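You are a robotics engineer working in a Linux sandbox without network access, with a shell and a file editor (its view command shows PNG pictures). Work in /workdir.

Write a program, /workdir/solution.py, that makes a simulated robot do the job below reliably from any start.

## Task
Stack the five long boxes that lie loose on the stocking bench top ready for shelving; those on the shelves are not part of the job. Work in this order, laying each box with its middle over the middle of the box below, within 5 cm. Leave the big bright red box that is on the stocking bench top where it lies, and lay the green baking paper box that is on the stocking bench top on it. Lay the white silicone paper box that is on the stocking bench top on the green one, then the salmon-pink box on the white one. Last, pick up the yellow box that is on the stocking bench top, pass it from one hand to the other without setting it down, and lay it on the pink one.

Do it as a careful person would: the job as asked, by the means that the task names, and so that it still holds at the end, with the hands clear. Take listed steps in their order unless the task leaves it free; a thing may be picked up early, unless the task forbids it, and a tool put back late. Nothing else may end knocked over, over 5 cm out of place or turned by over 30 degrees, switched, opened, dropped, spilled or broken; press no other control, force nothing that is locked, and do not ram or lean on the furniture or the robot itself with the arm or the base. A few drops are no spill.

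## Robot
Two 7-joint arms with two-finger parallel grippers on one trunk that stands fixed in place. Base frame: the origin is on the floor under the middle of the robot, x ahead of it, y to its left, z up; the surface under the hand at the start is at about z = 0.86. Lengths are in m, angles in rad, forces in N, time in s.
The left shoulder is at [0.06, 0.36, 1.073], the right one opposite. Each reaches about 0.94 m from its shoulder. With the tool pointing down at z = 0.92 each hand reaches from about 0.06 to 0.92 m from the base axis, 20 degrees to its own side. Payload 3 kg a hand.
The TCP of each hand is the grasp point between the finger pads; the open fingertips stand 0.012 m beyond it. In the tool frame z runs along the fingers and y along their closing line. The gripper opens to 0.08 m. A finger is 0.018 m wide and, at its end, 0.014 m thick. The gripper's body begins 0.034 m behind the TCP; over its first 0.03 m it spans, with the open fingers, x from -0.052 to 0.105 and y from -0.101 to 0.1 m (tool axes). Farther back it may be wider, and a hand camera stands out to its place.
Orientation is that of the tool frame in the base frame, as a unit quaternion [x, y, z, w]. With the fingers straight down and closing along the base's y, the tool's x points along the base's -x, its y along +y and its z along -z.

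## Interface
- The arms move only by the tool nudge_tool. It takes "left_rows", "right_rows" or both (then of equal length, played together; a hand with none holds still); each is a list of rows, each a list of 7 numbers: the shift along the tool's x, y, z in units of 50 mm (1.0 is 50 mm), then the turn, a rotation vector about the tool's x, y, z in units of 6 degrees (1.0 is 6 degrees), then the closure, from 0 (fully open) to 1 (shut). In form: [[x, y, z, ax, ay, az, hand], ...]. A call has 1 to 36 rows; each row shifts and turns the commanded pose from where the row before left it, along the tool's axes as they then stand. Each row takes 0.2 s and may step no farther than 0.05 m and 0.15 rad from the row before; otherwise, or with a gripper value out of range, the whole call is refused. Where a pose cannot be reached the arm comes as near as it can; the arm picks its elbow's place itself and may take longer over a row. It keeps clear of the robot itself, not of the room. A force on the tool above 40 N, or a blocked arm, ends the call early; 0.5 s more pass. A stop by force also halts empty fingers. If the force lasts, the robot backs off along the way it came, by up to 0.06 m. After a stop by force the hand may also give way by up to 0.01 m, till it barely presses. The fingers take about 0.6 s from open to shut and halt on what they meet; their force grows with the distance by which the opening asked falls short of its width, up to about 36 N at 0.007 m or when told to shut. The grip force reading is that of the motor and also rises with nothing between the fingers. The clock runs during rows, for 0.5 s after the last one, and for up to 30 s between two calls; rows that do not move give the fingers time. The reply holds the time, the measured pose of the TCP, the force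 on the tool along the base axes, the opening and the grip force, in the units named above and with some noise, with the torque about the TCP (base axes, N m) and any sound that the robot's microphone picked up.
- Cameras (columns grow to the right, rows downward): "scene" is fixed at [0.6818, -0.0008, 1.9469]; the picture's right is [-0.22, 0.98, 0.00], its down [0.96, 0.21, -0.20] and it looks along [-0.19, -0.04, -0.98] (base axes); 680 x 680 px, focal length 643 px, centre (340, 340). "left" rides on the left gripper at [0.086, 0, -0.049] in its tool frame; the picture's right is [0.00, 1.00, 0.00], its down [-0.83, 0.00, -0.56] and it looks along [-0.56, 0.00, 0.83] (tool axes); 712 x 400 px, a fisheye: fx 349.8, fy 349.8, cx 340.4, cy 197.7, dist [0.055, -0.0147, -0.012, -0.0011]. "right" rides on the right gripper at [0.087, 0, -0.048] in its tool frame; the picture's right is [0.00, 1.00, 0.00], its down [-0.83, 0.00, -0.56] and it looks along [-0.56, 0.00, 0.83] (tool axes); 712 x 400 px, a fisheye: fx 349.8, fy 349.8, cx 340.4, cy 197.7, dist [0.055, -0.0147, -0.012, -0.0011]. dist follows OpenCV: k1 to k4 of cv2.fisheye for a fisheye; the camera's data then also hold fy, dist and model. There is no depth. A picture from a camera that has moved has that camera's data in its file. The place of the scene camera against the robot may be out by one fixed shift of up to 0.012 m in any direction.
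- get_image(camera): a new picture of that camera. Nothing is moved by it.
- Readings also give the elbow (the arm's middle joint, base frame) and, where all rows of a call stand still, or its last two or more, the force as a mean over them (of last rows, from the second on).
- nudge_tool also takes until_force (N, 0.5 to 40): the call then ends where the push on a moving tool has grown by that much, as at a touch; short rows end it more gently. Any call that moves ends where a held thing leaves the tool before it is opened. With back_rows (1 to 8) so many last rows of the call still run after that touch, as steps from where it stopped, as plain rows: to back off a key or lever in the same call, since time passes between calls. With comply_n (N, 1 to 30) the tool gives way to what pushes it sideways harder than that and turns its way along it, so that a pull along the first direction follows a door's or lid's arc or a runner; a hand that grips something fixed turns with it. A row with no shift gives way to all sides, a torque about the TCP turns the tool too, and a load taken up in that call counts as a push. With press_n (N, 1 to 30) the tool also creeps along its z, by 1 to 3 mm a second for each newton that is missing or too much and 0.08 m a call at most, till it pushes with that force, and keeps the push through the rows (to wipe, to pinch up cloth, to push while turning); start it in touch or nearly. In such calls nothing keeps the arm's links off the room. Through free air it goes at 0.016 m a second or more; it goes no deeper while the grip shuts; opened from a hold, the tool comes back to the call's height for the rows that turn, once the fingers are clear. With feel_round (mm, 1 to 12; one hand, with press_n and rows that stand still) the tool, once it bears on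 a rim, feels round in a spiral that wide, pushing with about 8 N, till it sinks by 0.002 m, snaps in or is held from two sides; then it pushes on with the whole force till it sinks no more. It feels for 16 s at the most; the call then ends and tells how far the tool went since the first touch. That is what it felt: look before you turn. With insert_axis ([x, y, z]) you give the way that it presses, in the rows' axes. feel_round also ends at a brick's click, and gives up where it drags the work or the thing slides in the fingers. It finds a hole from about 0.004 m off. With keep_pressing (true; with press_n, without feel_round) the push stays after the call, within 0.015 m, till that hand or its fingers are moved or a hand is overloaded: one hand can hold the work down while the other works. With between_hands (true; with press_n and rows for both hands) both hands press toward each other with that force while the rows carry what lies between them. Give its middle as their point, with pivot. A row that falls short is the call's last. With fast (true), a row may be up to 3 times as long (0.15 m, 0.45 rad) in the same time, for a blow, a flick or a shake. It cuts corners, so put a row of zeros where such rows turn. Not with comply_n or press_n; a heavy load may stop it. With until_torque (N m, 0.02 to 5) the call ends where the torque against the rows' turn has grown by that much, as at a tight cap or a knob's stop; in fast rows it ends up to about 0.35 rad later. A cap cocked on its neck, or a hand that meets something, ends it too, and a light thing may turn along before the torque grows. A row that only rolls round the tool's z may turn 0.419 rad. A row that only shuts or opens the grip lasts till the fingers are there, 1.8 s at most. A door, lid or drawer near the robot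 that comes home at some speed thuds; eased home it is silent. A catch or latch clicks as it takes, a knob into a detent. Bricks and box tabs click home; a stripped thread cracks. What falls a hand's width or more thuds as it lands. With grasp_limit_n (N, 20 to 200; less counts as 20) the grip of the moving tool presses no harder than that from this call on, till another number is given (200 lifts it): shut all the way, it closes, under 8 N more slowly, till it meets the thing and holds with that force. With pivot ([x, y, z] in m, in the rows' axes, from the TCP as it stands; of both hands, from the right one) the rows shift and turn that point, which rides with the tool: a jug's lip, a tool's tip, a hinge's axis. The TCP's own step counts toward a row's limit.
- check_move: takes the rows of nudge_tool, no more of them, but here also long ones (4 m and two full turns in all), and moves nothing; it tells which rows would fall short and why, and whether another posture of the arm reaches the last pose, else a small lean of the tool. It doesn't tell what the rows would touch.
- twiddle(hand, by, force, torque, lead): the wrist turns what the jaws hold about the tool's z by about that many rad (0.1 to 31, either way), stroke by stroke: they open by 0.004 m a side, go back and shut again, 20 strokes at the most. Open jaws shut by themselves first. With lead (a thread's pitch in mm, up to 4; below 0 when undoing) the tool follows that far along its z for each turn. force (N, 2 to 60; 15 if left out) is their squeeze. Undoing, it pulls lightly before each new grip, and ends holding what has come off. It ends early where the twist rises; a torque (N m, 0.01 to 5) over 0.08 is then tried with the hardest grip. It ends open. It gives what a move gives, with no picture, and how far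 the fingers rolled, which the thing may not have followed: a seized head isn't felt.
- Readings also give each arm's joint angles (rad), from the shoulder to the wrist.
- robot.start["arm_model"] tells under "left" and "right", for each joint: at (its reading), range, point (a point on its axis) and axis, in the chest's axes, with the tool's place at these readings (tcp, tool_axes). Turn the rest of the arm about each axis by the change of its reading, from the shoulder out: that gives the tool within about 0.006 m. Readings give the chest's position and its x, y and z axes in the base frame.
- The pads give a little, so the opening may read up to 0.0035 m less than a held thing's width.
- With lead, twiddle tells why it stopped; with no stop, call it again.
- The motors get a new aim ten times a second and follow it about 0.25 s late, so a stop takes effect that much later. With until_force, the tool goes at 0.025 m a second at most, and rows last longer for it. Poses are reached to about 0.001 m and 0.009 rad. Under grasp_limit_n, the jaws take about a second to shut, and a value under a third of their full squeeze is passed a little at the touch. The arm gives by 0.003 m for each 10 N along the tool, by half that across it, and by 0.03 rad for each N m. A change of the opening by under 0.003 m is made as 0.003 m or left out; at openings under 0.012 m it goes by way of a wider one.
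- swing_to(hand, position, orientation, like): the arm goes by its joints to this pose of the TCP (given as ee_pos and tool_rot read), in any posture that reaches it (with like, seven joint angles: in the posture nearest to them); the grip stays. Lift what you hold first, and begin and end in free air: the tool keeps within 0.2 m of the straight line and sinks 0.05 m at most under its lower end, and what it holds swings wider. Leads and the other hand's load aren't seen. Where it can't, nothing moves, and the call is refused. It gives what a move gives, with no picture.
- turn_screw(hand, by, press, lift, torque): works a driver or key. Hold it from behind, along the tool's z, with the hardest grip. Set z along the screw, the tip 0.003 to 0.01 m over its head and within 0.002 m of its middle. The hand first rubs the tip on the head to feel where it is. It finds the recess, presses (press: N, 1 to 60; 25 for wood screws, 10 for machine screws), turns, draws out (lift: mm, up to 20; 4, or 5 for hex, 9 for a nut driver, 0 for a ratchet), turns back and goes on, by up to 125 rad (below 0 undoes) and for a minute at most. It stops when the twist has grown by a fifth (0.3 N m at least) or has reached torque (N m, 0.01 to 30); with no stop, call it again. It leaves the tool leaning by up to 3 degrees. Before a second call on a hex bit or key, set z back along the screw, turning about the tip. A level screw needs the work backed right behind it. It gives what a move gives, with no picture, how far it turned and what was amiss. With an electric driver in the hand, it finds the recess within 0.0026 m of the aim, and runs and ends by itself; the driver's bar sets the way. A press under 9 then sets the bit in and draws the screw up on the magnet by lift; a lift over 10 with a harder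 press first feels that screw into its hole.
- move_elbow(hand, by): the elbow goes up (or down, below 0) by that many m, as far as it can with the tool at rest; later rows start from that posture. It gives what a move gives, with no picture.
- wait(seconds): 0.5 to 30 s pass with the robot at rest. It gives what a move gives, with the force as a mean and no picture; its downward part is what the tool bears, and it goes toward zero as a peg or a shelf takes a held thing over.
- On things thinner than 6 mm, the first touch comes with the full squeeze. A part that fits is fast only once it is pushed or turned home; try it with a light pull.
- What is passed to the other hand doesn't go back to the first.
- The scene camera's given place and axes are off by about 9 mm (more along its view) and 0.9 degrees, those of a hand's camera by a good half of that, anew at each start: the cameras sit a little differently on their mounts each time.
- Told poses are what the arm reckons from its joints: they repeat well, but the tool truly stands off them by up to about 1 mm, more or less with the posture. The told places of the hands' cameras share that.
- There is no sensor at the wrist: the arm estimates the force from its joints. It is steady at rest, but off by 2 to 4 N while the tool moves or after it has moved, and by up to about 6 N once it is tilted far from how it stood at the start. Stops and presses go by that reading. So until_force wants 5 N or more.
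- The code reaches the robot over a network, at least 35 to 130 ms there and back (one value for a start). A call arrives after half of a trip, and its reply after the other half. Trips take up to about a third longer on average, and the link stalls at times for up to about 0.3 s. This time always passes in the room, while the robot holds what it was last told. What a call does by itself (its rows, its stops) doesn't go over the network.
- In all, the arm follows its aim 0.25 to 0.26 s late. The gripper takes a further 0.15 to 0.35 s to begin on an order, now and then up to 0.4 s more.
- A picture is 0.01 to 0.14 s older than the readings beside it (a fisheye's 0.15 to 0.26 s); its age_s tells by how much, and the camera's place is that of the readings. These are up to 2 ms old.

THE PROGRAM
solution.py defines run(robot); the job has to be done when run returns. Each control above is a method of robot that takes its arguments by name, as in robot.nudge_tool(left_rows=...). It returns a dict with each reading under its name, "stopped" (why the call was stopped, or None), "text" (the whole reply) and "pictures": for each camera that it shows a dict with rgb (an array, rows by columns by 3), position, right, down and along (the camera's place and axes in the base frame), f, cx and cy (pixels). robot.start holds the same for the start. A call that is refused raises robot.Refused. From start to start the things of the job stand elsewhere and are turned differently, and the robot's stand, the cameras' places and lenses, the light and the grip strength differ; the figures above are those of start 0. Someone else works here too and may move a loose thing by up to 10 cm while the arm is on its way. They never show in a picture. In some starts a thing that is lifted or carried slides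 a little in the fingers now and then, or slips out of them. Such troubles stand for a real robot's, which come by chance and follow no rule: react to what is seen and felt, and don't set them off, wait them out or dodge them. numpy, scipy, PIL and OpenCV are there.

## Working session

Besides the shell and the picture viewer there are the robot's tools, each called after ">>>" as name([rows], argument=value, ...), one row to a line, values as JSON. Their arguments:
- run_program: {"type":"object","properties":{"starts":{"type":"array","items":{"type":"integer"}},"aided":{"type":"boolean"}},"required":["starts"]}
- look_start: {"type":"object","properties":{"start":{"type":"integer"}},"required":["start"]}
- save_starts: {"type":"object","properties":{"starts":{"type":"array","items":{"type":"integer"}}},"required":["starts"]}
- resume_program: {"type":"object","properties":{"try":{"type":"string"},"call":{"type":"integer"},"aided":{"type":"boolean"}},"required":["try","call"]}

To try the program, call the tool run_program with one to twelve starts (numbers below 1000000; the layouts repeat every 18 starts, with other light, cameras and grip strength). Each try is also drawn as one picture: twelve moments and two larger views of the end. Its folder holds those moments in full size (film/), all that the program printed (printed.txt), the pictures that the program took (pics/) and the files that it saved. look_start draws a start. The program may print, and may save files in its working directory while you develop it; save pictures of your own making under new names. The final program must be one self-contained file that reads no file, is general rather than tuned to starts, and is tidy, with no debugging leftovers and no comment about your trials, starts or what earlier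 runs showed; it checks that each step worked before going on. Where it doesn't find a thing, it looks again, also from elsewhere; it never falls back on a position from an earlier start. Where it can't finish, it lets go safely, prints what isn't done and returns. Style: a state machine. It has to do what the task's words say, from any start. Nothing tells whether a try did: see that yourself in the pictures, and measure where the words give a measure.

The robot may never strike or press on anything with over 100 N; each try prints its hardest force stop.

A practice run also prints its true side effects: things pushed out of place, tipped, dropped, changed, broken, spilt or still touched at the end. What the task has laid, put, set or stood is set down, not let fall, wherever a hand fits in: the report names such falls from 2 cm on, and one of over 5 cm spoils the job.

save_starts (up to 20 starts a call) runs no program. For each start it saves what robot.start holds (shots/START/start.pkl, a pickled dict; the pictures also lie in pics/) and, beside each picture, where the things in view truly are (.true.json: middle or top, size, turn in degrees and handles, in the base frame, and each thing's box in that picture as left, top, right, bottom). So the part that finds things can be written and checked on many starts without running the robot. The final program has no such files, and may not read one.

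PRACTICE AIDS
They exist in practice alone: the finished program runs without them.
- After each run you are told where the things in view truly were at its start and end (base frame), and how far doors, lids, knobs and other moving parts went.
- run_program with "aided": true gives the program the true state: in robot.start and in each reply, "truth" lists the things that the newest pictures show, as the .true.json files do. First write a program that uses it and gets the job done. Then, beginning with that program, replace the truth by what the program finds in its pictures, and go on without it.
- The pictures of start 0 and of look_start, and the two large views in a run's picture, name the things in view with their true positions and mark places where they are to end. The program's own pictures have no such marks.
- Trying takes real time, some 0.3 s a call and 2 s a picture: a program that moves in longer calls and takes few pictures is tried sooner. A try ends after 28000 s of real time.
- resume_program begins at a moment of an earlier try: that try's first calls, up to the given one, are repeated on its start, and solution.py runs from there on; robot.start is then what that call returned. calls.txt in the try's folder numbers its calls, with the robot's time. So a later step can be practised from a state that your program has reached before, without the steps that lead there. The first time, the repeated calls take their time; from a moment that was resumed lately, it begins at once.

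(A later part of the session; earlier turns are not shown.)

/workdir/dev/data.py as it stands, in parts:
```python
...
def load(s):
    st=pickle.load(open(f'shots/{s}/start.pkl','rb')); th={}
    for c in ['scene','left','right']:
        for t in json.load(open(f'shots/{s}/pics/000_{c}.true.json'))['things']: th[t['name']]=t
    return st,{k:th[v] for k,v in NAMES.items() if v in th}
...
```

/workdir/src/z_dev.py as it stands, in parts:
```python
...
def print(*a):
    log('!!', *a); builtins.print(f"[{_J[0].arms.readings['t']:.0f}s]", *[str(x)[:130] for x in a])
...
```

>>> run_program(starts=[400,401,402,403,404,405,406,407,408,409,410,411])

```text
start 400: the program ran to its end; ended at 200 s after 119 calls; force stops 0; side effects: none; picture: runs/038_start400/film.png
truly, at the start (base frame, m): baking paper box middle [0.506, -0.39, 0.889], turned -89.0 degrees; zip bag box middle [0.672, -0.485, 0.891], turned 98.0 degrees; silicone paper box middle [0.8, -0.183, 0.885], turned -88.0 degrees; kitchen foil box middle [0.705, 0.08, 0.888], turned -90.0 degrees; cling film box middle [0.413, 0.172, 0.885], turned -95.0 degrees; ink pad middle [0.47, 0.4, 0.868], turned -90.0 degrees
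truly, at the end (base frame, m): baking paper box middle [0.673, -0.485, 0.95], turned -82.0 degrees; zip bag box middle [0.672, -0.485, 0.891], turned 98.0 degrees; silicone paper box middle [0.671, -0.484, 1.004], turned -82.0 degrees; kitchen foil box middle [0.67, -0.485, 1.057], turned -82.0 degrees; cling film box middle [0.671, -0.483, 1.109], turned -82.0 degrees; sponge middle [0.47, 0.55, 0.876]; ink pad middle [0.47, 0.4, 0.868], turned -90.0 degrees
truly, parts that move: right carton flap turns from 0 (shut) to 150 (open) degrees: 112 at the start, 112 to 112 on the way, 112 at the end; front carton flap turns from 0 (shut) to 150 (open) degrees: 128 at the start, 128 to 128 on the way, 128 at the end; back carton flap turns from 0 (shut) to 150 (open) degrees: 102 at the start, 102 to 102 on the way, 102 at the end; left carton flap turns from 0 (shut) to 150 (open) degrees: 108 at the start, 108 to 108 on the way, 108 at the end; clear key slides from 0 (shut) to 4 (open) mm: -0 at the start, -0 to -0 on the way, -0 at the end
Setback in pass: the left hand did not get there: stopped in row 6 (left hand): the held thing left the tool; the commanded pose is now the measured one
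The five boxes are stacked.

start 401: the program ran to its end; ended at 198 s after 119 calls; force stops 0; side effects: none; picture: runs/038_start401/film.png
truly, at the start (base frame, m): baking paper box middle [0.447, -0.324, 0.889], turned 110.0 degrees; zip bag box middle [0.593, -0.29, 0.891], turned -90.0 degrees; silicone paper box middle [0.759, -0.269, 0.885], turned 89.0 degrees; kitchen foil box middle [0.705, 0.08, 0.888], turned -90.0 degrees; cling film box middle [0.498, 0.028, 0.885], turned -40.0 degrees; front carton flap middle [0.844, 0.055, 1.007], turned to 128.0 degrees (shut 0.0, open 150.0); rubber stamp middle [0.78, 0.265, 0.899], turned -82.0 degrees; delivery note middle [0.66, 0.27, 0.86], turned -94.0 degrees; handle bag roll middle [0.929, 0.057, 0.935], turned -90.0 degrees; handle bag roll middle [0.902, 0.057, 0.89], turned -90.0 degrees; left carton flap middle [0.955, 0.226, 1.011], turned to 108.0 degrees (shut 0.0, open 150.0); open carton middle [0.955, 0.055, 0.916], turned -90.0 degrees; clear key middle [0.843, 0.354, 0.901], slid to -0.0 (shut 0.0, open 0.004); handle bag roll middle [0.981, 0.055, 0.935], turned -90.0 degrees; right carton flap middle [0.955, -0.119, 1.01], turned to 112.0 degrees (shut 0.0, open 150.0); back carton flap middle [1.05, 0.055, 1.016], turned to 102.0 degrees (shut 0.0, open 150.0)
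truly, at the end (base frame, m): baking paper box middle [0.594, -0.289, 0.95], turned 90.0 degrees; zip bag box middle [0.593, -0.29, 0.891], turned -90.0 degrees; silicone paper box middle [0.594, -0.289, 1.004], turned 90.0 degrees; kitchen foil box middle [0.595, -0.288, 1.056], turned -90.0 degrees; cling film box middle [0.594, -0.287, 1.109], turned -90.0 degrees; sponge middle [0.47, 0.55, 0.876]; ink pad middle [0.47, 0.4, 0.868], turned -90.0 degrees
truly, parts that move: front carton flap turns from 0 (shut) to 150 (open) degrees: 128 at the start, 128 to 128 on the way, 128 at the end; left carton flap turns from 0 (shut) to 150 (open) degrees: 108 at the start, 108 to 108 on the way, 108 at the end; clear key slides from 0 (shut) to 4 (open) mm: -0 at the start, -0 to -0 on the way, -0 at the end; right carton flap turns from 0 (shut) to 150 (open) degrees: 112 at the start, 112 to 112 on the way, 112 at the end; back carton flap turns from 0 (shut) to 150 (open) degrees: 102 at the start, 102 to 102 on the way, 102 at the end; top bench drawer slides from 0 (shut) to 400 (open) mm: 0 at the start, 0 to 0 on the way, 0 at the end; print key slides from 0 (shut) to 4 (open) mm: -0 at the start, -0 to -0 on the way, -0 at the end
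Setback in aim: the right hand did not get there: stopped in row 7 (right hand): the held thing left the tool; the commanded pose is now the measured one
The five boxes are stacked.

start 402: the program ran to its end; ended at 178 s after 105 calls; force stops 0; side effects: none; picture: runs/038_start402/film.png
truly, at the start (base frame, m): baking paper box middle [0.437, -0.3, 0.889], turned 86.0 degrees; zip bag box middle [0.643, -0.29, 0.891], turned -90.0 degrees; silicone paper box middle [0.81, -0.329, 0.885], turned -105.0 degrees; kitchen foil box middle [0.755, 0.08, 0.888], turned -90.0 degrees; cling film box middle [0.531, 0.171, 0.885], turned -73.0 degrees; front carton flap middle [0.894, 0.055, 1.007], turned to 128.0 degrees (shut 0.0, open 150.0); delivery note middle [0.71, 0.27, 0.86], turned -94.0 degrees; rubber stamp middle [0.83, 0.265, 0.899], turned -82.0 degrees; handle bag roll middle [0.979, 0.057, 0.935], turned -90.0 degrees; left carton flap middle [1.005, 0.226, 1.011], turned to 108.0 degrees (shut 0.0, open 150.0); handle bag roll middle [0.952, 0.057, 0.89], turned -90.0 degrees; ink pad middle [0.52, 0.4, 0.868], turned -90.0 degrees; clear key middle [0.893, 0.354, 0.901], slid to -0.0 (shut 0.0, open 0.004); open carton middle [1.005, 0.055, 0.916], turned -90.0 degrees; handle bag roll middle [1.005, 0.055, 0.89], turned -90.0 degrees; handle bag roll middle [1.031, 0.055, 0.935], turned -90.0 degrees
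truly, at the end (base frame, m): baking paper box middle [0.643, -0.29, 0.95], turned 90.0 degrees; zip bag box middle [0.643, -0.29, 0.891], turned -90.0 degrees; silicone paper box middle [0.643, -0.29, 1.004], turned -90.0 degrees; kitchen foil box middle [0.642, -0.291, 1.056], turned -90.0 degrees; cling film box middle [0.641, -0.287, 1.109], turned -90.0 degrees; sponge middle [0.52, 0.55, 0.876]; ink pad middle [0.52, 0.4, 0.868], turned -90.0 degrees
truly, parts that move: front carton flap turns from 0 (shut) to 150 (open) degrees: 128 at the start, 128 to 128 on the way, 128 at the end; left carton flap turns from 0 (shut) to 150 (open) degrees: 108 at the start, 108 to 108 on the way, 108 at the end; clear key slides from 0 (shut) to 4 (open) mm: -0 at the start, -0 to -0 on the way, -0 at the end; right cupboard door turns from 0 (shut) to 105 (open) degrees: 0 at the start, 0 to 0 on the way, 0 at the end; right carton flap turns from 0 (shut) to 150 (open) degrees: 112 at the start, 112 to 112 on the way, 112 at the end; top bench drawer slides from 0 (shut) to 400 (open) mm: 0 at the start, 0 to 0 on the way, 0 at the end; print key slides from 0 (shut) to 4 (open) mm: -0 at the start, -0 to -0 on the way, -0 at the end; station power switch turns from -12 (shut) to 12 (open) degrees: 12 at the start, 12 to 12 on the way, 12 at the end
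The five boxes are stacked.

start 403: the program ran to its end; ended at 207 s after 127 calls; force stops 0; side effects: none; picture: runs/038_start403/film.png
truly, at the start (base frame, m): baking paper box middle [0.397, -0.354, 0.889], turned -89.0 degrees; zip bag box middle [0.543, -0.29, 0.891], turned -90.0 degrees; silicone paper box middle [0.645, -0.387, 0.885], turned 101.0 degrees; kitchen foil box middle [0.655, 0.08, 0.888], turned -90.0 degrees; cling film box middle [0.444, 0.012, 0.885], turned -178.0 degrees; front carton flap middle [0.794, 0.055, 1.007], turned to 128.0 degrees (shut 0.0, open 150.0); handle bag roll middle [0.879, 0.057, 0.935], turned -90.0 degrees; handle bag roll middle [0.852, 0.057, 0.89], turned -90.0 degrees; right carton flap middle [0.905, -0.119, 1.01], turned to 112.0 degrees (shut 0.0, open 150.0); delivery note middle [0.61, 0.27, 0.86], turned -94.0 degrees; rubber stamp middle [0.73, 0.265, 0.899], turned -82.0 degrees; open carton middle [0.905, 0.055, 0.916], turned -90.0 degrees; handle bag roll middle [0.905, 0.055, 0.89], turned -90.0 degrees; handle bag roll middle [0.931, 0.055, 0.935], turned -90.0 degrees; left carton flap middle [0.905, 0.226, 1.011], turned to 108.0 degrees (shut 0.0, open 150.0)
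truly, at the end (base frame, m): baking paper box middle [0.544, -0.289, 0.951], turned -90.0 degrees; zip bag box middle [0.543, -0.29, 0.891], turned -90.0 degrees; silicone paper box middle [0.545, -0.289, 1.004], turned 90.0 degrees; kitchen foil box middle [0.546, -0.289, 1.057], turned -90.0 degrees; cling film box middle [0.547, -0.288, 1.109], turned 91.0 degrees; sponge middle [0.42, 0.55, 0.876]; ink pad middle [0.42, 0.4, 0.868], turned -90.0 degrees; kitchen scale middle [0.655, 0.605, 0.869], turned 0.0 degrees
truly, parts that move: front carton flap turns from 0 (shut) to 150 (open) degrees: 128 at the start, 128 to 128 on the way, 128 at the end; right carton flap turns from 0 (shut) to 150 (open) degrees: 112 at the start, 112 to 112 on the way, 112 at the end; left carton flap turns from 0 (shut) to 150 (open) degrees: 108 at the start, 108 to 108 on the way, 108 at the end; clear key slides from 0 (shut) to 4 (open) mm: -0 at the start, -0 to -0 on the way, -0 at the end; top bench drawer slides from 0 (shut) to 400 (open) mm: 0 at the start, 0 to 0 on the way, 0 at the end
The five boxes are stacked.

start 404: the program ran to its end; ended at 280 s after 160 calls; force stops 0; side effects: none; picture: runs/038_start404/film.png
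truly, at the start (base frame, m): baking paper box middle [0.454, -0.048, 0.889], turned -96.0 degrees; zip bag box middle [0.659, -0.098, 0.891], turned -109.0 degrees; silicone paper box middle [0.824, -0.125, 0.885], turned 102.0 degrees; kitchen foil box middle [0.755, 0.28, 0.888], turned -90.0 degrees; cling film box middle [0.477, 0.332, 0.885], turned -69.0 degrees; front carton flap middle [0.894, 0.255, 1.007], turned to 128.0 degrees (shut 0.0, open 150.0); delivery note middle [0.71, 0.47, 0.86], turned -94.0 degrees
truly, at the end (base frame, m): baking paper box middle [0.662, -0.099, 0.95], turned -108.0 degrees; zip bag box middle [0.659, -0.098, 0.891], turned -109.0 degrees; silicone paper box middle [0.662, -0.107, 1.004], turned 72.0 degrees; kitchen foil box middle [0.665, -0.111, 1.056], turned -108.0 degrees; cling film box middle [0.666, -0.103, 1.109], turned -108.0 degrees; ink pad middle [0.52, 0.6, 0.868], turned -90.0 degrees; sponge middle [0.52, 0.75, 0.876]
truly, parts that move: front carton flap turns from 0 (shut) to 150 (open) degrees: 128 at the start, 128 to 128.1 on the way, 128.1 at the end; right cupboard door turns from 0 (shut) to 105 (open) degrees: 0 at the start, 0 to 0 on the way, 0 at the end; right carton flap turns from 0 (shut) to 150 (open) degrees: 112 at the start, 112 to 112 on the way, 112 at the end; left carton flap turns from 0 (shut) to 150 (open) degrees: 108 at the start, 108 to 108 on the way, 108 at the end; clear key slides from 0 (shut) to 4 (open) mm: -0 at the start, -0 to -0 on the way, -0 at the end; station power switch turns from -12 (shut) to 12 (open) degrees: 12 at the start, 12 to 12 on the way, 12 at the end
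Setback in grasp: the green box sat badly in the fingers
Setback in grasp: the pink box sat badly in the fingers
Setback in grasp: the pink box sat badly in the fingers
The five boxes are stacked.

start 405: the program ran to its end; ended at 239 s after 137 calls; force stops 0; side effects: none; picture: runs/038_start405/film.png
truly, at the start (base frame, m): baking paper box middle [0.434, -0.414, 0.889], turned 84.0 degrees; zip bag box middle [0.551, -0.31, 0.891], turned -94.0 degrees; silicone paper box middle [0.736, -0.342, 0.885], turned -92.0 degrees; kitchen foil box middle [0.755, 0.08, 0.888], turned -90.0 degrees; cling film box middle [0.504, 0.144, 0.885], turned -82.0 degrees
truly, at the end (base frame, m): baking paper box middle [0.552, -0.309, 0.95], turned 86.0 degrees; zip bag box middle [0.551, -0.31, 0.891], turned -94.0 degrees; silicone paper box middle [0.551, -0.31, 1.004], turned -94.0 degrees; kitchen foil box middle [0.549, -0.308, 1.056], turned -94.0 degrees; cling film box middle [0.548, -0.307, 1.109], turned -94.0 degrees; sponge middle [0.52, 0.55, 0.876]; ink pad middle [0.52, 0.4, 0.868], turned -90.0 degrees
truly, parts that move: right cupboard door turns from 0 (shut) to 105 (open) degrees: 0 at the start, 0 to 0 on the way, 0 at the end; right carton flap turns from 0 (shut) to 150 (open) degrees: 112 at the start, 112 to 112 on the way, 112 at the end; front carton flap turns from 0 (shut) to 150 (open) degrees: 128 at the start, 128 to 128 on the way, 128 at the end; left carton flap turns from 0 (shut) to 150 (open) degrees: 108 at the start, 108 to 108 on the way, 108 at the end; clear key slides from 0 (shut) to 4 (open) mm: -0 at the start, -0 to -0 on the way, -0 at the end; back carton flap turns from 0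 (shut) to 150 (open) degrees: 102 at the start, 102 to 102 on the way, 102 at the end; station power switch turns from -12 (shut) to 12 (open) degrees: 12 at the start, 12 to 12 on the way, 12 at the end; top bench drawer slides from 0 (shut) to 400 (open) mm: 0 at the start, 0 to 0 on the way, 0 at the end
Setback in aim: the right hand did not get there: stopped in row 11 (right hand): the held thing left the tool; the commanded pose is now the measured one
Setback in grasp: the yellow box sat badly in the fingers
The five boxes are stacked.

start 406: the program ran to its end; ended at 248 s after 151 calls; force stops 0; side effects: none; picture: runs/038_start406/film.png
truly, at the start (base frame, m): baking paper box middle [0.469, -0.142, 0.889], turned -102.0 degrees; zip bag box middle [0.603, -0.129, 0.891], turned -91.0 degrees; silicone paper box middle [0.782, -0.199, 0.885], turned 78.0 degrees; kitchen foil box middle [0.755, 0.23, 0.888], turned -90.0 degrees; cling film box middle [0.518, 0.291, 0.885], turned 45.0 degrees; front carton flap middle [0.894, 0.205, 1.007], turned to 128.0 degrees (shut 0.0, open 150.0); delivery note middle [0.71, 0.42, 0.86], turned -94.0 degrees; rubber stamp middle [0.83, 0.415, 0.899], turned -82.0 degrees; handle bag roll middle [0.979, 0.207, 0.935], turned -90.0 degrees; handle bag roll middle [0.952, 0.207, 0.89], turned -90.0 degrees; left carton flap middle [1.005, 0.376, 1.011], turned to 108.0 degrees (shut 0.0, open 150.0); right carton flap middle [1.005, 0.031, 1.01], turned to 112.0 degrees (shut 0.0, open 150.0); open carton middle [1.005, 0.205, 0.916], turned -90.0 degrees; handle bag roll middle [1.031, 0.205, 0.935], turned -90.0 degrees
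truly, at the end (base frame, m): baking paper box middle [0.603, -0.129, 0.951], turned -92.0 degrees; zip bag box middle [0.603, -0.129, 0.891], turned -91.0 degrees; silicone paper box middle [0.602, -0.131, 1.004], turned 88.0 degrees; kitchen foil box middle [0.601, -0.138, 1.057], turned -92.0 degrees; cling film box middle [0.601, -0.139, 1.109], turned 88.0 degrees; ink pad middle [0.52, 0.55, 0.868], turned -90.0 degrees; sponge middle [0.52, 0.7, 0.876]
truly, parts that move: front carton flap turns from 0 (shut) to 150 (open) degrees: 128 at the start, 128 to 128 on the way, 128 at the end; left carton flap turns from 0 (shut) to 150 (open) degrees: 108 at the start, 108 to 108 on the way, 108 at the end; right carton flap turns from 0 (shut) to 150 (open) degrees: 112 at the start, 112 to 112 on the way, 112 at the end; right cupboard door turns from 0 (shut) to 105 (open) degrees: 0 at the start, 0 to 0 on the way, 0 at the end; clear key slides from 0 (shut) to 4 (open) mm: -0 at the start, -0 to -0 on the way, -0 at the end; back carton flap turns from 0 (shut) to 150 (open) degrees: 102 at the start, 102 to 102 on the way, 102 at the end; print key slides from 0 (shut) to 4 (open) mm: -0 at the start, -0 to -0 on the way, -0 at the end; station power switch turns from -12 (shut) to 12 (open) degrees: 12 at the start, 12 to 12 on the way, 12 at the end
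Setback in lay: the right hand did not get there: stopped in row 5 (right hand): the held thing left the tool; the commanded pose is now the measured one
Setback in aim: the left hand did not get there: stopped in row 6 (left hand): the held thing left the tool; the commanded pose is now the measured one
Setback in aim: the left hand did not get there: stopped in row 13 (left hand): the held thing left the tool; the commanded pose is now the measured one
The five boxes are stacked.

start 407: the program ran to its end; ended at 177 s after 106 calls; force stops 0; side effects: none; picture: runs/038_start407/film.png
truly, at the start (base frame, m): baking paper box middle [0.364, -0.094, 0.889], turned 102.0 degrees; zip bag box middle [0.543, -0.09, 0.891], turned -90.0 degrees; silicone paper box middle [0.697, -0.067, 0.885], turned -95.0 degrees; kitchen foil box middle [0.655, 0.28, 0.888], turned -90.0 degrees; cling film box middle [0.464, 0.343, 0.885], turned -72.0 degrees; front carton flap middle [0.794, 0.255, 1.007], turned to 128.0 degrees (shut 0.0, open 150.0); delivery note middle [0.61, 0.47, 0.86], turned -94.0 degrees; rubber stamp middle [0.73, 0.465, 0.899], turned -82.0 degrees; display tray middle [0.915, -0.15, 0.88], turned -89.0 degrees; right carton flap middle [0.905, 0.081, 1.01], turned to 112.0 degrees (shut 0.0, open 150.0); handle bag roll middle [0.879, 0.257, 0.935], turned -90.0 degrees
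truly, at the end (base frame, m): baking paper box middle [0.544, -0.089, 0.951], turned 90.0 degrees; zip bag box middle [0.543, -0.09, 0.891], turned -90.0 degrees; silicone paper box middle [0.542, -0.088, 1.004], turned -90.0 degrees; kitchen foil box middle [0.545, -0.087, 1.057], turned -90.0 degrees; cling film box middle [0.547, -0.084, 1.109], turned -89.0 degrees; ink pad middle [0.42, 0.6, 0.868], turned -90.0 degrees; sponge middle [0.42, 0.75, 0.876]; delivery note middle [0.611, 0.47, 0.86], turned -94.0 degrees
truly, parts that move: front carton flap turns from 0 (shut) to 150 (open) degrees: 128 at the start, 128 to 128 on the way, 128 at the end; right carton flap turns from 0 (shut) to 150 (open) degrees: 112 at the start, 112 to 112 on the way, 112 at the end; left carton flap turns from 0 (shut) to 150 (open) degrees: 108 at the start, 108 to 108 on the way, 108 at the end; clear key slides from 0 (shut) to 4 (open) mm: -0 at the start, -0 to -0 on the way, -0 at the end; back carton flap turns from 0 (shut) to 150 (open) degrees: 102 at the start, 102 to 102 on the way, 102 at the end; station power switch turns from -12 (shut) to 12 (open) degrees: 12 at the start, 12 to 12 on the way, 12 at the end; print key slides from 0 (shut) to 4 (open) mm: -0 at the start, -0 to -0 on the way, -0 at the end
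The five boxes are stacked.

start 408: the program ran to its end; ended at 202 s after 123 calls; force stops 0; side effects: none; picture: runs/038_start408/film.png
truly, at the start (base frame, m): baking paper box middle [0.407, -0.368, 0.889], turned 73.0 degrees; zip bag box middle [0.543, -0.29, 0.891], turned -90.0 degrees; silicone paper box middle [0.726, -0.367, 0.885], turned -85.0 degrees; kitchen foil box middle [0.655, 0.08, 0.888], turned -90.0 degrees; cling film box middle [0.434, 0.182, 0.885], turned 48.0 degrees; front carton flap middle [0.794, 0.055, 1.007], turned to 128.0 degrees (shut 0.0, open 150.0); delivery note middle [0.61, 0.27, 0.86], turned -94.0 degrees; right carton flap middle [0.905, -0.119, 1.01], turned to 112.0 degrees (shut 0.0, open 150.0); handle bag roll middle [0.879, 0.057, 0.935], turned -90.0 degrees
truly, at the end (base frame, m): baking paper box middle [0.544, -0.29, 0.95], turned 90.0 degrees; zip bag box middle [0.543, -0.29, 0.891], turned -90.0 degrees; silicone paper box middle [0.543, -0.29, 1.004], turned -90.0 degrees; kitchen foil box middle [0.544, -0.29, 1.057], turned -90.0 degrees; cling film box middle [0.545, -0.29, 1.109], turned 90.0 degrees; sponge middle [0.42, 0.55, 0.876]; ink pad middle [0.42, 0.4, 0.868], turned -90.0 degrees; kitchen scale middle [0.655, 0.605, 0.869], turned 0.0 degrees
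truly, parts that move: front carton flap turns from 0 (shut) to 150 (open) degrees: 128 at the start, 128 to 128 on the way, 128 at the end; right carton flap turns from 0 (shut) to 150 (open) degrees: 112 at the start, 112 to 112 on the way, 112 at the end; left carton flap turns from 0 (shut) to 150 (open) degrees: 108 at the start, 108 to 108 on the way, 108 at the end; clear key slides from 0 (shut) to 4 (open) mm: -0 at the start, -0 to -0 on the way, -0 at the end; print key slides from 0 (shut) to 4 (open) mm: -0 at the start, -0 to -0 on the way, -0 at the end; kitchen scale tare button slides from 0 (shut) to 2 (open) mm: -0 at the start, -0 to -0 on the way, -0 at the end; station power switch turns from -12 (shut) to 12 (open) degrees: 12 at the start, 12 to 12 on the way, 12 at the end
Setback in grasp: the pink box sat badly in the fingers
The five boxes are stacked.

start 409: the program ran to its end; ended at 231 s after 137 calls; force stops 0; side effects: none; picture: runs/038_start409/film.png
truly, at the start (base frame, m): baking paper box middle [0.51, -0.288, 0.889], turned -71.0 degrees; zip bag box middle [0.643, -0.14, 0.891], turned -90.0 degrees; silicone paper box middle [0.802, -0.197, 0.885], turned -117.0 degrees; kitchen foil box middle [0.755, 0.23, 0.888], turned -90.0 degrees; cling film box middle [0.59, 0.307, 0.885], turned -76.0 degrees; front carton flap middle [0.894, 0.205, 1.007], turned to 128.0 degrees (shut 0.0, open 150.0); delivery note middle [0.71, 0.42, 0.86], turned -94.0 degrees
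truly, at the end (base frame, m): baking paper box middle [0.642, -0.14, 0.95], turned -90.0 degrees; zip bag box middle [0.643, -0.14, 0.891], turned -90.0 degrees; silicone paper box middle [0.641, -0.139, 1.004], turned -90.0 degrees; kitchen foil box middle [0.642, -0.139, 1.056], turned -90.0 degrees; cling film box middle [0.642, -0.14, 1.109], turned -90.0 degrees; ink pad middle [0.52, 0.55, 0.868], turned -90.0 degrees; sponge middle [0.52, 0.7, 0.876]
truly, parts that move: front carton flap turns from 0 (shut) to 150 (open) degrees: 128 at the start, 128 to 128 on the way, 128 at the end; right cupboard door turns from 0 (shut) to 105 (open) degrees: 0 at the start, 0 to 0 on the way, 0 at the end; right carton flap turns from 0 (shut) to 150 (open) degrees: 112 at the start, 112 to 112 on the way, 112 at the end; left carton flap turns from 0 (shut) to 150 (open) degrees: 108 at the start, 108 to 108 on the way, 108 at the end; clear key slides from 0 (shut) to 4 (open) mm: -0 at the start, -0 to -0 on the way, -0 at the end; print key slides from 0 (shut) to 4 (open) mm: -0 at the start, -0 to -0 on the way, -0 at the end; station power switch turns from -12 (shut) to 12 (open) degrees: 12 at the start, 12 to 12 on the way, 12 at the end
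Setback in grasp: the white box sat badly in the fingers
Setback in aim: the right hand did not get there: stopped in row 13 (right hand): the held thing left the tool; the commanded pose is now the measured one
The five boxes are stacked.

start 410: the program ran to its end; ended at 207 s after 120 calls; force stops 0; side effects: foil spare tipped; picture: runs/038_start410/film.png
truly, at the start (base frame, m): baking paper box middle [0.536, -0.255, 0.889], turned -89.0 degrees; zip bag box middle [0.702, -0.31, 0.891], turned 82.0 degrees; silicone paper box middle [0.862, -0.361, 0.885], turned -84.0 degrees; kitchen foil box middle [0.805, 0.13, 0.888], turned -90.0 degrees; cling film box middle [0.685, 0.194, 0.885], turned 88.0 degrees; front carton flap middle [0.944, 0.105, 1.007], turned to 128.0 degrees (shut 0.0, open 150.0)
truly, at the end (base frame, m): baking paper box middle [0.705, -0.31, 0.95], turned -98.0 degrees; zip bag box middle [0.702, -0.31, 0.891], turned 82.0 degrees; silicone paper box middle [0.706, -0.312, 1.004], turned -98.0 degrees; kitchen foil box middle [0.706, -0.309, 1.057], turned -98.0 degrees; cling film box middle [0.706, -0.306, 1.109], turned 82.0 degrees; sponge middle [0.57, 0.6, 0.876]; ink pad middle [0.57, 0.45, 0.868], turned -90.0 degrees
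truly, parts that move: front carton flap turns from 0 (shut) to 150 (open) degrees: 128 at the start, 128 to 128 on the way, 128 at the end; right cupboard door turns from 0 (shut) to 105 (open) degrees: 0 at the start, 0 to 0 on the way, 0 at the end; right carton flap turns from 0 (shut) to 150 (open) degrees: 112 at the start, 112 to 112 on the way, 112 at the end; left carton flap turns from 0 (shut) to 150 (open) degrees: 108 at the start, 108 to 108 on the way, 108 at the end; clear key slides from 0 (shut) to 4 (open) mm: -0 at the start, -0 to -0 on the way, -0 at the end; print key slides from 0 (shut) to 4 (open) mm: -0 at the start, -0 to -0 on the way, -0 at the end; station power switch turns from -12 (shut) to 12 (open) degrees: 12 at the start, 12 to 12 on the way, 12 at the end
Setback in lay: the left hand did not get there: stopped in row 10 (left hand): the held thing left the tool; the commanded pose is now the measured one
The five boxes are stacked.

start 411: the program ran to its end; ended at 208 s after 122 calls; force stops 0; side effects: none; picture: runs/038_start411/film.png
truly, at the start (base frame, m): baking paper box middle [0.491, -0.325, 0.889], turned 86.0 degrees; zip bag box middle [0.658, -0.383, 0.891], turned -86.0 degrees; silicone paper box middle [0.749, -0.221, 0.885], turned 93.0 degrees; kitchen foil box middle [0.705, 0.13, 0.888], turned -90.0 degrees; cling film box middle [0.451, 0.153, 0.885], turned -99.0 degrees; front carton flap middle [0.844, 0.105, 1.007], turned to 128.0 degrees (shut 0.0, open 150.0); handle bag roll middle [0.929, 0.107, 0.935], turned -90.0 degrees; right carton flap middle [0.955, -0.069, 1.01], turned to 112.0 degrees (shut 0.0, open 150.0); handle bag roll middle [0.902, 0.107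, 0.89], turned -90.0 degrees; rubber stamp middle [0.78, 0.315, 0.899], turned -82.0 degrees; open carton middle [0.955, 0.105, 0.916], turned -90.0 degrees; handle bag roll middle [0.981, 0.105, 0.935], turned -90.0 degrees; delivery note middle [0.66, 0.32, 0.86], turned -94.0 degrees; handle bag roll middle [0.955, 0.105, 0.89], turned -90.0 degrees; left carton flap middle [0.955, 0.276, 1.011], turned to 108.0 degrees (shut 0.0, open 150.0); back carton flap middle [1.05, 0.105, 1.016], turned to 102.0 degrees (shut 0.0, open 150.0)
truly, at the end (base frame, m): baking paper box middle [0.66, -0.383, 0.95], turned 94.0 degrees; zip bag box middle [0.658, -0.383, 0.891], turned -86.0 degrees; silicone paper box middle [0.661, -0.382, 1.004], turned 94.0 degrees; kitchen foil box middle [0.661, -0.381, 1.056], turned -86.0 degrees; cling film box middle [0.662, -0.379, 1.109], turned -86.0 degrees; sponge middle [0.47, 0.6, 0.876]; ink pad middle [0.47, 0.45, 0.868], turned -90.0 degrees
truly, parts that move: front carton flap turns from 0 (shut) to 150 (open) degrees: 128 at the start, 128 to 128 on the way, 128 at the end; right carton flap turns from 0 (shut) to 150 (open) degrees: 112 at the start, 112 to 112 on the way, 112 at the end; left carton flap turns from 0 (shut) to 150 (open) degrees: 108 at the start, 108 to 108 on the way, 108 at the end; back carton flap turns from 0 (shut) to 150 (open) degrees: 102 at the start, 102 to 102 on the way, 102 at the end; top bench drawer slides from 0 (shut) to 400 (open) mm: 0 at the start, 0 to 0 on the way, 0 at the end; clear key slides from 0 (shut) to 4 (open) mm: -0 at the start, -0 to -0 on the way, -0 at the end
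The five boxes are stacked.
```

View /workdir/runs/038_start410/film.png

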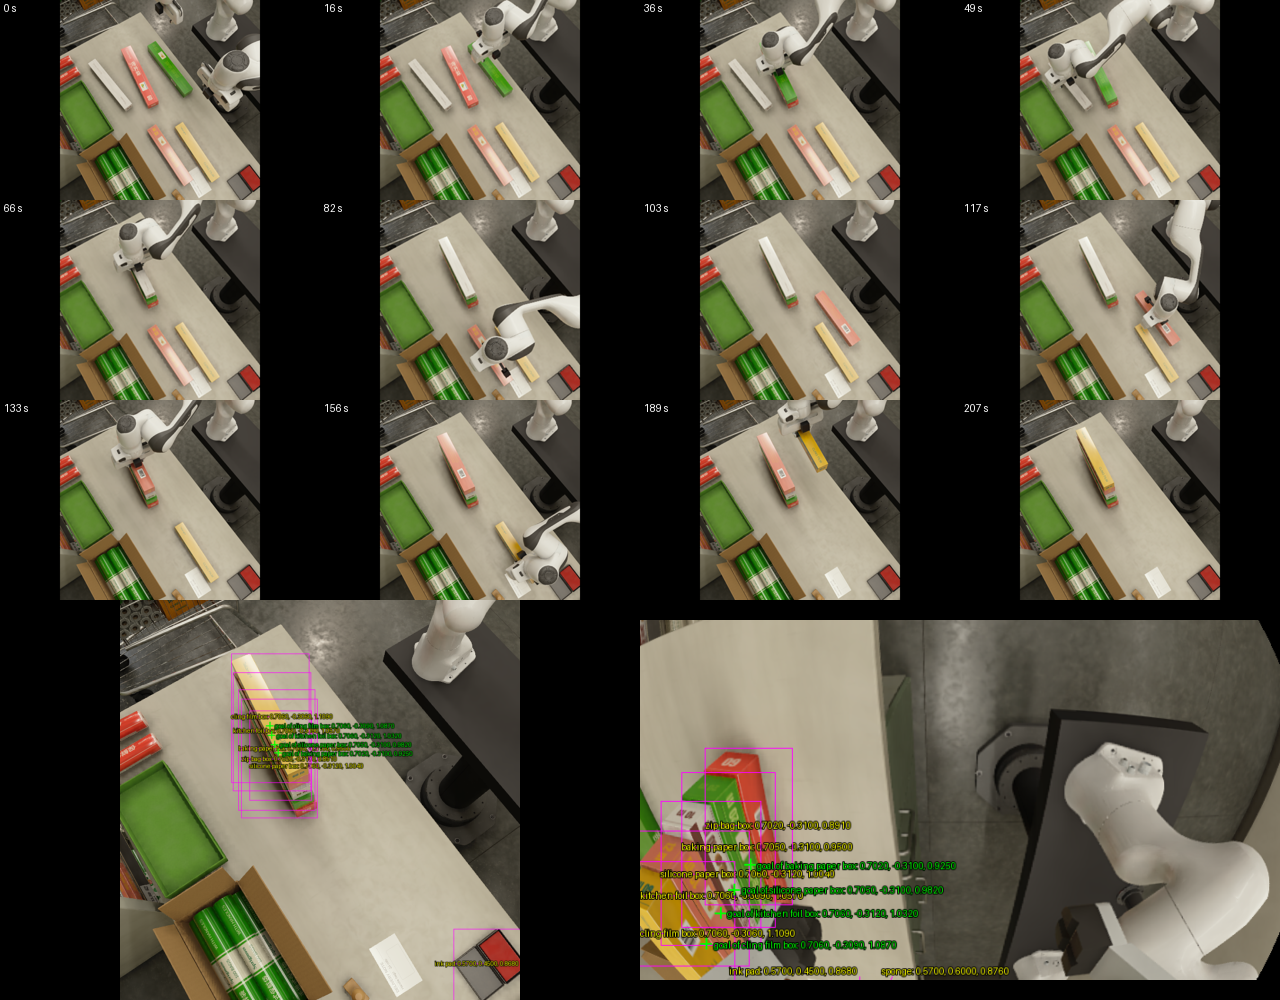

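```bash
cd /workdir; cut -c1-170 runs/038_start410/calls.txt | sed -n 45,75p; ls runs/038_start410/pics/*.png | xargs -n1 basename | tr '\n' ' '
```

```text
45 71.7 s nudge_tool
46 73.5 s nudge_tool
47 73.6 s get_image
48 77.4 s nudge_tool
49 81.7 s nudge_tool
50 81.9 s get_image
51 84.5 s nudge_tool
52 84.6 s get_image
53 88.0 s nudge_tool
54 90.1 s nudge_tool
55 91.9 s nudge_tool
56 92.0 s get_image
57 92.2 s get_image
58 95.6 s nudge_tool
59 97.4 s nudge_tool
60 99.3 s nudge_tool
61 103.4 s nudge_tool
62 103.5 s get_image
63 109.4 s nudge_tool
64 109.5 s get_image
65 111.7 s nudge_tool
66 111.8 s get_image
67 115.1 s nudge_tool
68 117.1 s nudge_tool
69 118.9 s nudge_tool
70 119.0 s get_image
71 119.2 s get_image
72 124.1 s nudge_tool
73 124.2 s get_image
74 124.4 s get_image
75 127.9 s nudge_tool
000_left.png 000_right.png 000_scene.png 004_scene.png 005_right.png 006_left.png 009_right.png 011_right.png 016_scene.png 017_right.png 019_scene.png 020_right.png 022_right.png 026_scene.png 031_right.png 033_right.png 036_right.png 041_scene.png 042_right.png 044_scene.png 045_right.png 047_right.png 051_scene.png 056_right.png 060_left.png 062_left.png 067_scene.png 068_left.png 075_scene.png 078_right.png 080_right.png 085_scene.png 086_right.png 088_scene.png 089_right.png 091_right.png 095_scene.png 099_right.png 103_left.png 105_left.png 110_scene.png 111_left.png 115_right.png 125_left.png 129_scene.png 130_right.png 132_right.png 135_scene.png 139_right.png 141_scene.png 
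```

```bash
cd /workdir; python3 - <<'EOF'
import cv2,numpy as np
d='runs/038_start410/pics/'
a=[cv2.imread(d+f) for f in ('067_scene.png','075_scene.png')]
b=[cv2.resize(cv2.imread(d+f),(680,382),interpolation=cv2.INTER_AREA) for f in ('060_left.png','078_right.png')]
cv2.imwrite('dev/a.png',np.vstack([np.hstack([x[200:] for x in a]),np.hstack(b)]))
EOF
```

```text
(no output)
```

View /workdir/dev/a.png

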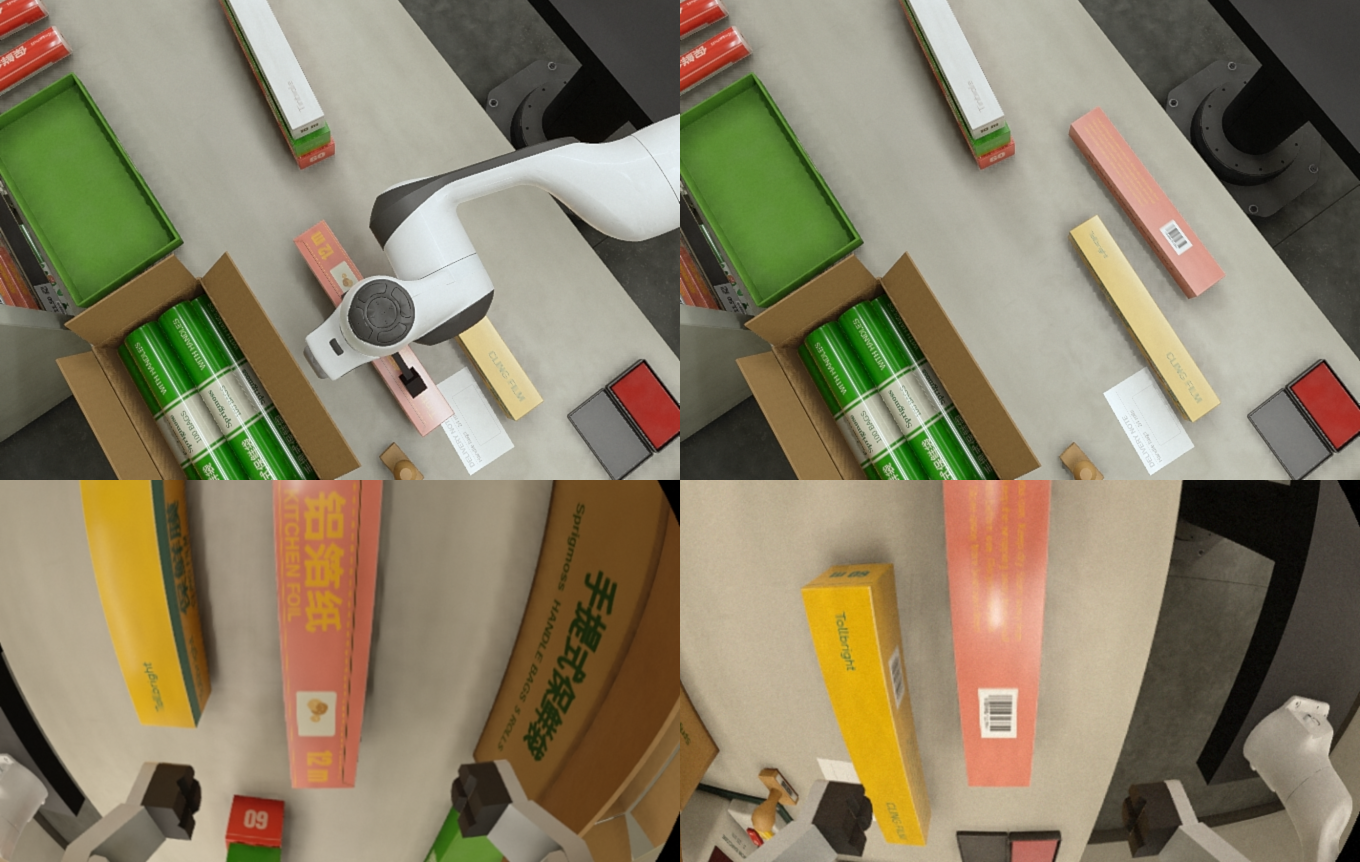

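```bash
cd /workdir; cp -r src src_v2; cp solution.py dev/solution_v2.py; grep -h "FELL" runs/0*/log.txt | grep -o "'tilt': [0-9]*" | sort | uniq -c; grep -l "t90\|t18[0-9]\|t17[0-9]\|t89\|t91" runs/0*/log.txt | tr '\n' ' '; python3 - <<'EOF'
import json
print(json.load(open('shots/0/pics/000_scene.true.json'))['things'][0])
EOF
```

```text
     23 'tilt': 0
      2 'tilt': 180
runs/009_start4/log.txt runs/010_start4/log.txt runs/011_start0/log.txt runs/011_start1/log.txt runs/011_start2/log.txt runs/011_start3/log.txt runs/011_start4/log.txt runs/012_start10/log.txt runs/012_start13/log.txt runs/012_start14/log.txt runs/012_start15/log.txt runs/012_start16/log.txt runs/012_start7/log.txt runs/012_start8/log.txt runs/014_start10/log.txt runs/014_start11/log.txt runs/014_start14/log.txt runs/014_start15/log.txt runs/014_start7/log.txt runs/015_start18/log.txt runs/015_start19/log.txt runs/015_start21/log.txt runs/015_start23/log.txt runs/015_start24/log.txt runs/015_start26/log.txt runs/027_start27/log.txt runs/027_start28/log.txt runs/027_start29/log.txt runs/027_start30/log.txt runs/027_start31/log.txt runs/027_start32/log.txt runs/027_start33/log.txt runs/027_start34/log.txt runs/027_start35/log.txt runs/027_start36/log.txt runs/027_start37/log.txt runs/027_start42/log.txt runs/028_start54/log.txt runs/028_start56/log.txt runs/028_start57/log.txt runs/028_start58/log.txt runs/028_start59/log.txt runs/028_start61/log.txt runs/028_start67/log.txt runs/028_start69/log.txt runs/028_start70/log.txt runs/029_start72/log.txt runs/029_start73/log.txt runs/029_start74/log.txt runs/029_start81/log.txt runs/029_start83/log.txt runs/029_start86/log.txt runs/030_start198/log.txt runs/030_start199/log.txt runs/030_start200/log.txt runs/030_start201/log.txt runs/030_start202/log.txt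 runs/030_start203/log.txt runs/030_start204/log.txt runs/030_start205/log.txt runs/030_start206/log.txt runs/030_start207/log.txt runs/030_start208/log.txt runs/031_start210/log.txt runs/031_start211/log.txt runs/031_start214/log.txt runs/031_start215/log.txt runs/031_start228/log.txt runs/031_start229/log.txt runs/031_start230/log.txt runs/031_start231/log.txt runs/031_start232/log.txt runs/031_start233/log.txt runs/032_start252/log.txt runs/032_start254/log.txt runs/032_start255/log.txt runs/032_start256/log.txt runs/032_start257/log.txt runs/032_start258/log.txt runs/032_start259/log.txt runs/032_start260/log.txt runs/032_start261/log.txt runs/032_start262/log.txt runs/032_start263/log.txt runs/033_start272/log.txt runs/033_start274/log.txt runs/033_start275/log.txt runs/033_start278/log.txt runs/033_start280/log.txt runs/033_start281/log.txt runs/033_start284/log.txt runs/034_start301/log.txt runs/034_start302/log.txt runs/034_start303/log.txt runs/034_start304/log.txt runs/034_start305/log.txt runs/034_start306/log.txt runs/034_start307/log.txt runs/034_start309/log.txt runs/034_start310/log.txt runs/034_start311/log.txt runs/037_start308/log.txt runs/037_start310/log.txt runs/037_start312/log.txt runs/037_start313/log.txt runs/037_start314/log.txt runs/037_start315/log.txt runs/037_start316/log.txt runs/037_start317/log.txt runs/037_start318/log.txt runs/037_start319/log.txt runs/037_start320/log.txt runs/037_start321/log.txt {'name': 'baking paper box', 'centre': [0.465, -0.147, 0.889], 'size': [0.36, 0.058, 0.058], 'yaw': -93.0, 'tilt': 0, 'foot_top_z': [0.86, 0.918], 'box': [156, 274, 372, 374]}
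```

```bash
cd /workdir; md5sum solution.py dev/solution_v2.py; wc -l src/*.py; ls; ls dev; diff -r src src_v2 && echo same
```

```text
341abbfcbced5d6a69fd1d0e29225fd8  solution.py
341abbfcbced5d6a69fd1d0e29225fd8  dev/solution_v2.py
  155 src/a_head.py
  437 src/b_vision.py
  220 src/c_body.py
  407 src/d_plan.py
  513 src/e_job.py
  100 src/z_dev.py
 1832 total
__pycache__
dev
pics
runs
shots
solution.py
src
src_v1
src_v2
start0
a.png
b.png
base.py
build.sh
c1.txt
c2.txt
c3.txt
c4.txt
clean.py
col.py
col2.py
data.py
e1.py
list.py
m0.png
m1.png
m2.png
mont.py
montage.py
probe_pull.py
replay.py
sag.pkl
sag28.pkl
sag30.pkl
solution_v2.py
sub.py
sum.py
t1.py
t15.py
t_arm.py
t_carton.py
t_carton2.py
t_carton3.py
t_carton4.py
t_carton5.py
t_fall.py
t_grips.py
t_held.py
t_hold.py
t_hold2.py
t_moved.py
t_nocarton.py
t_notice.py
t_paper.py
t_plan.py
t_rate.py
t_sag.py
t_sag2.py
t_scene.py
t_slip.py
t_tip.py
same
```

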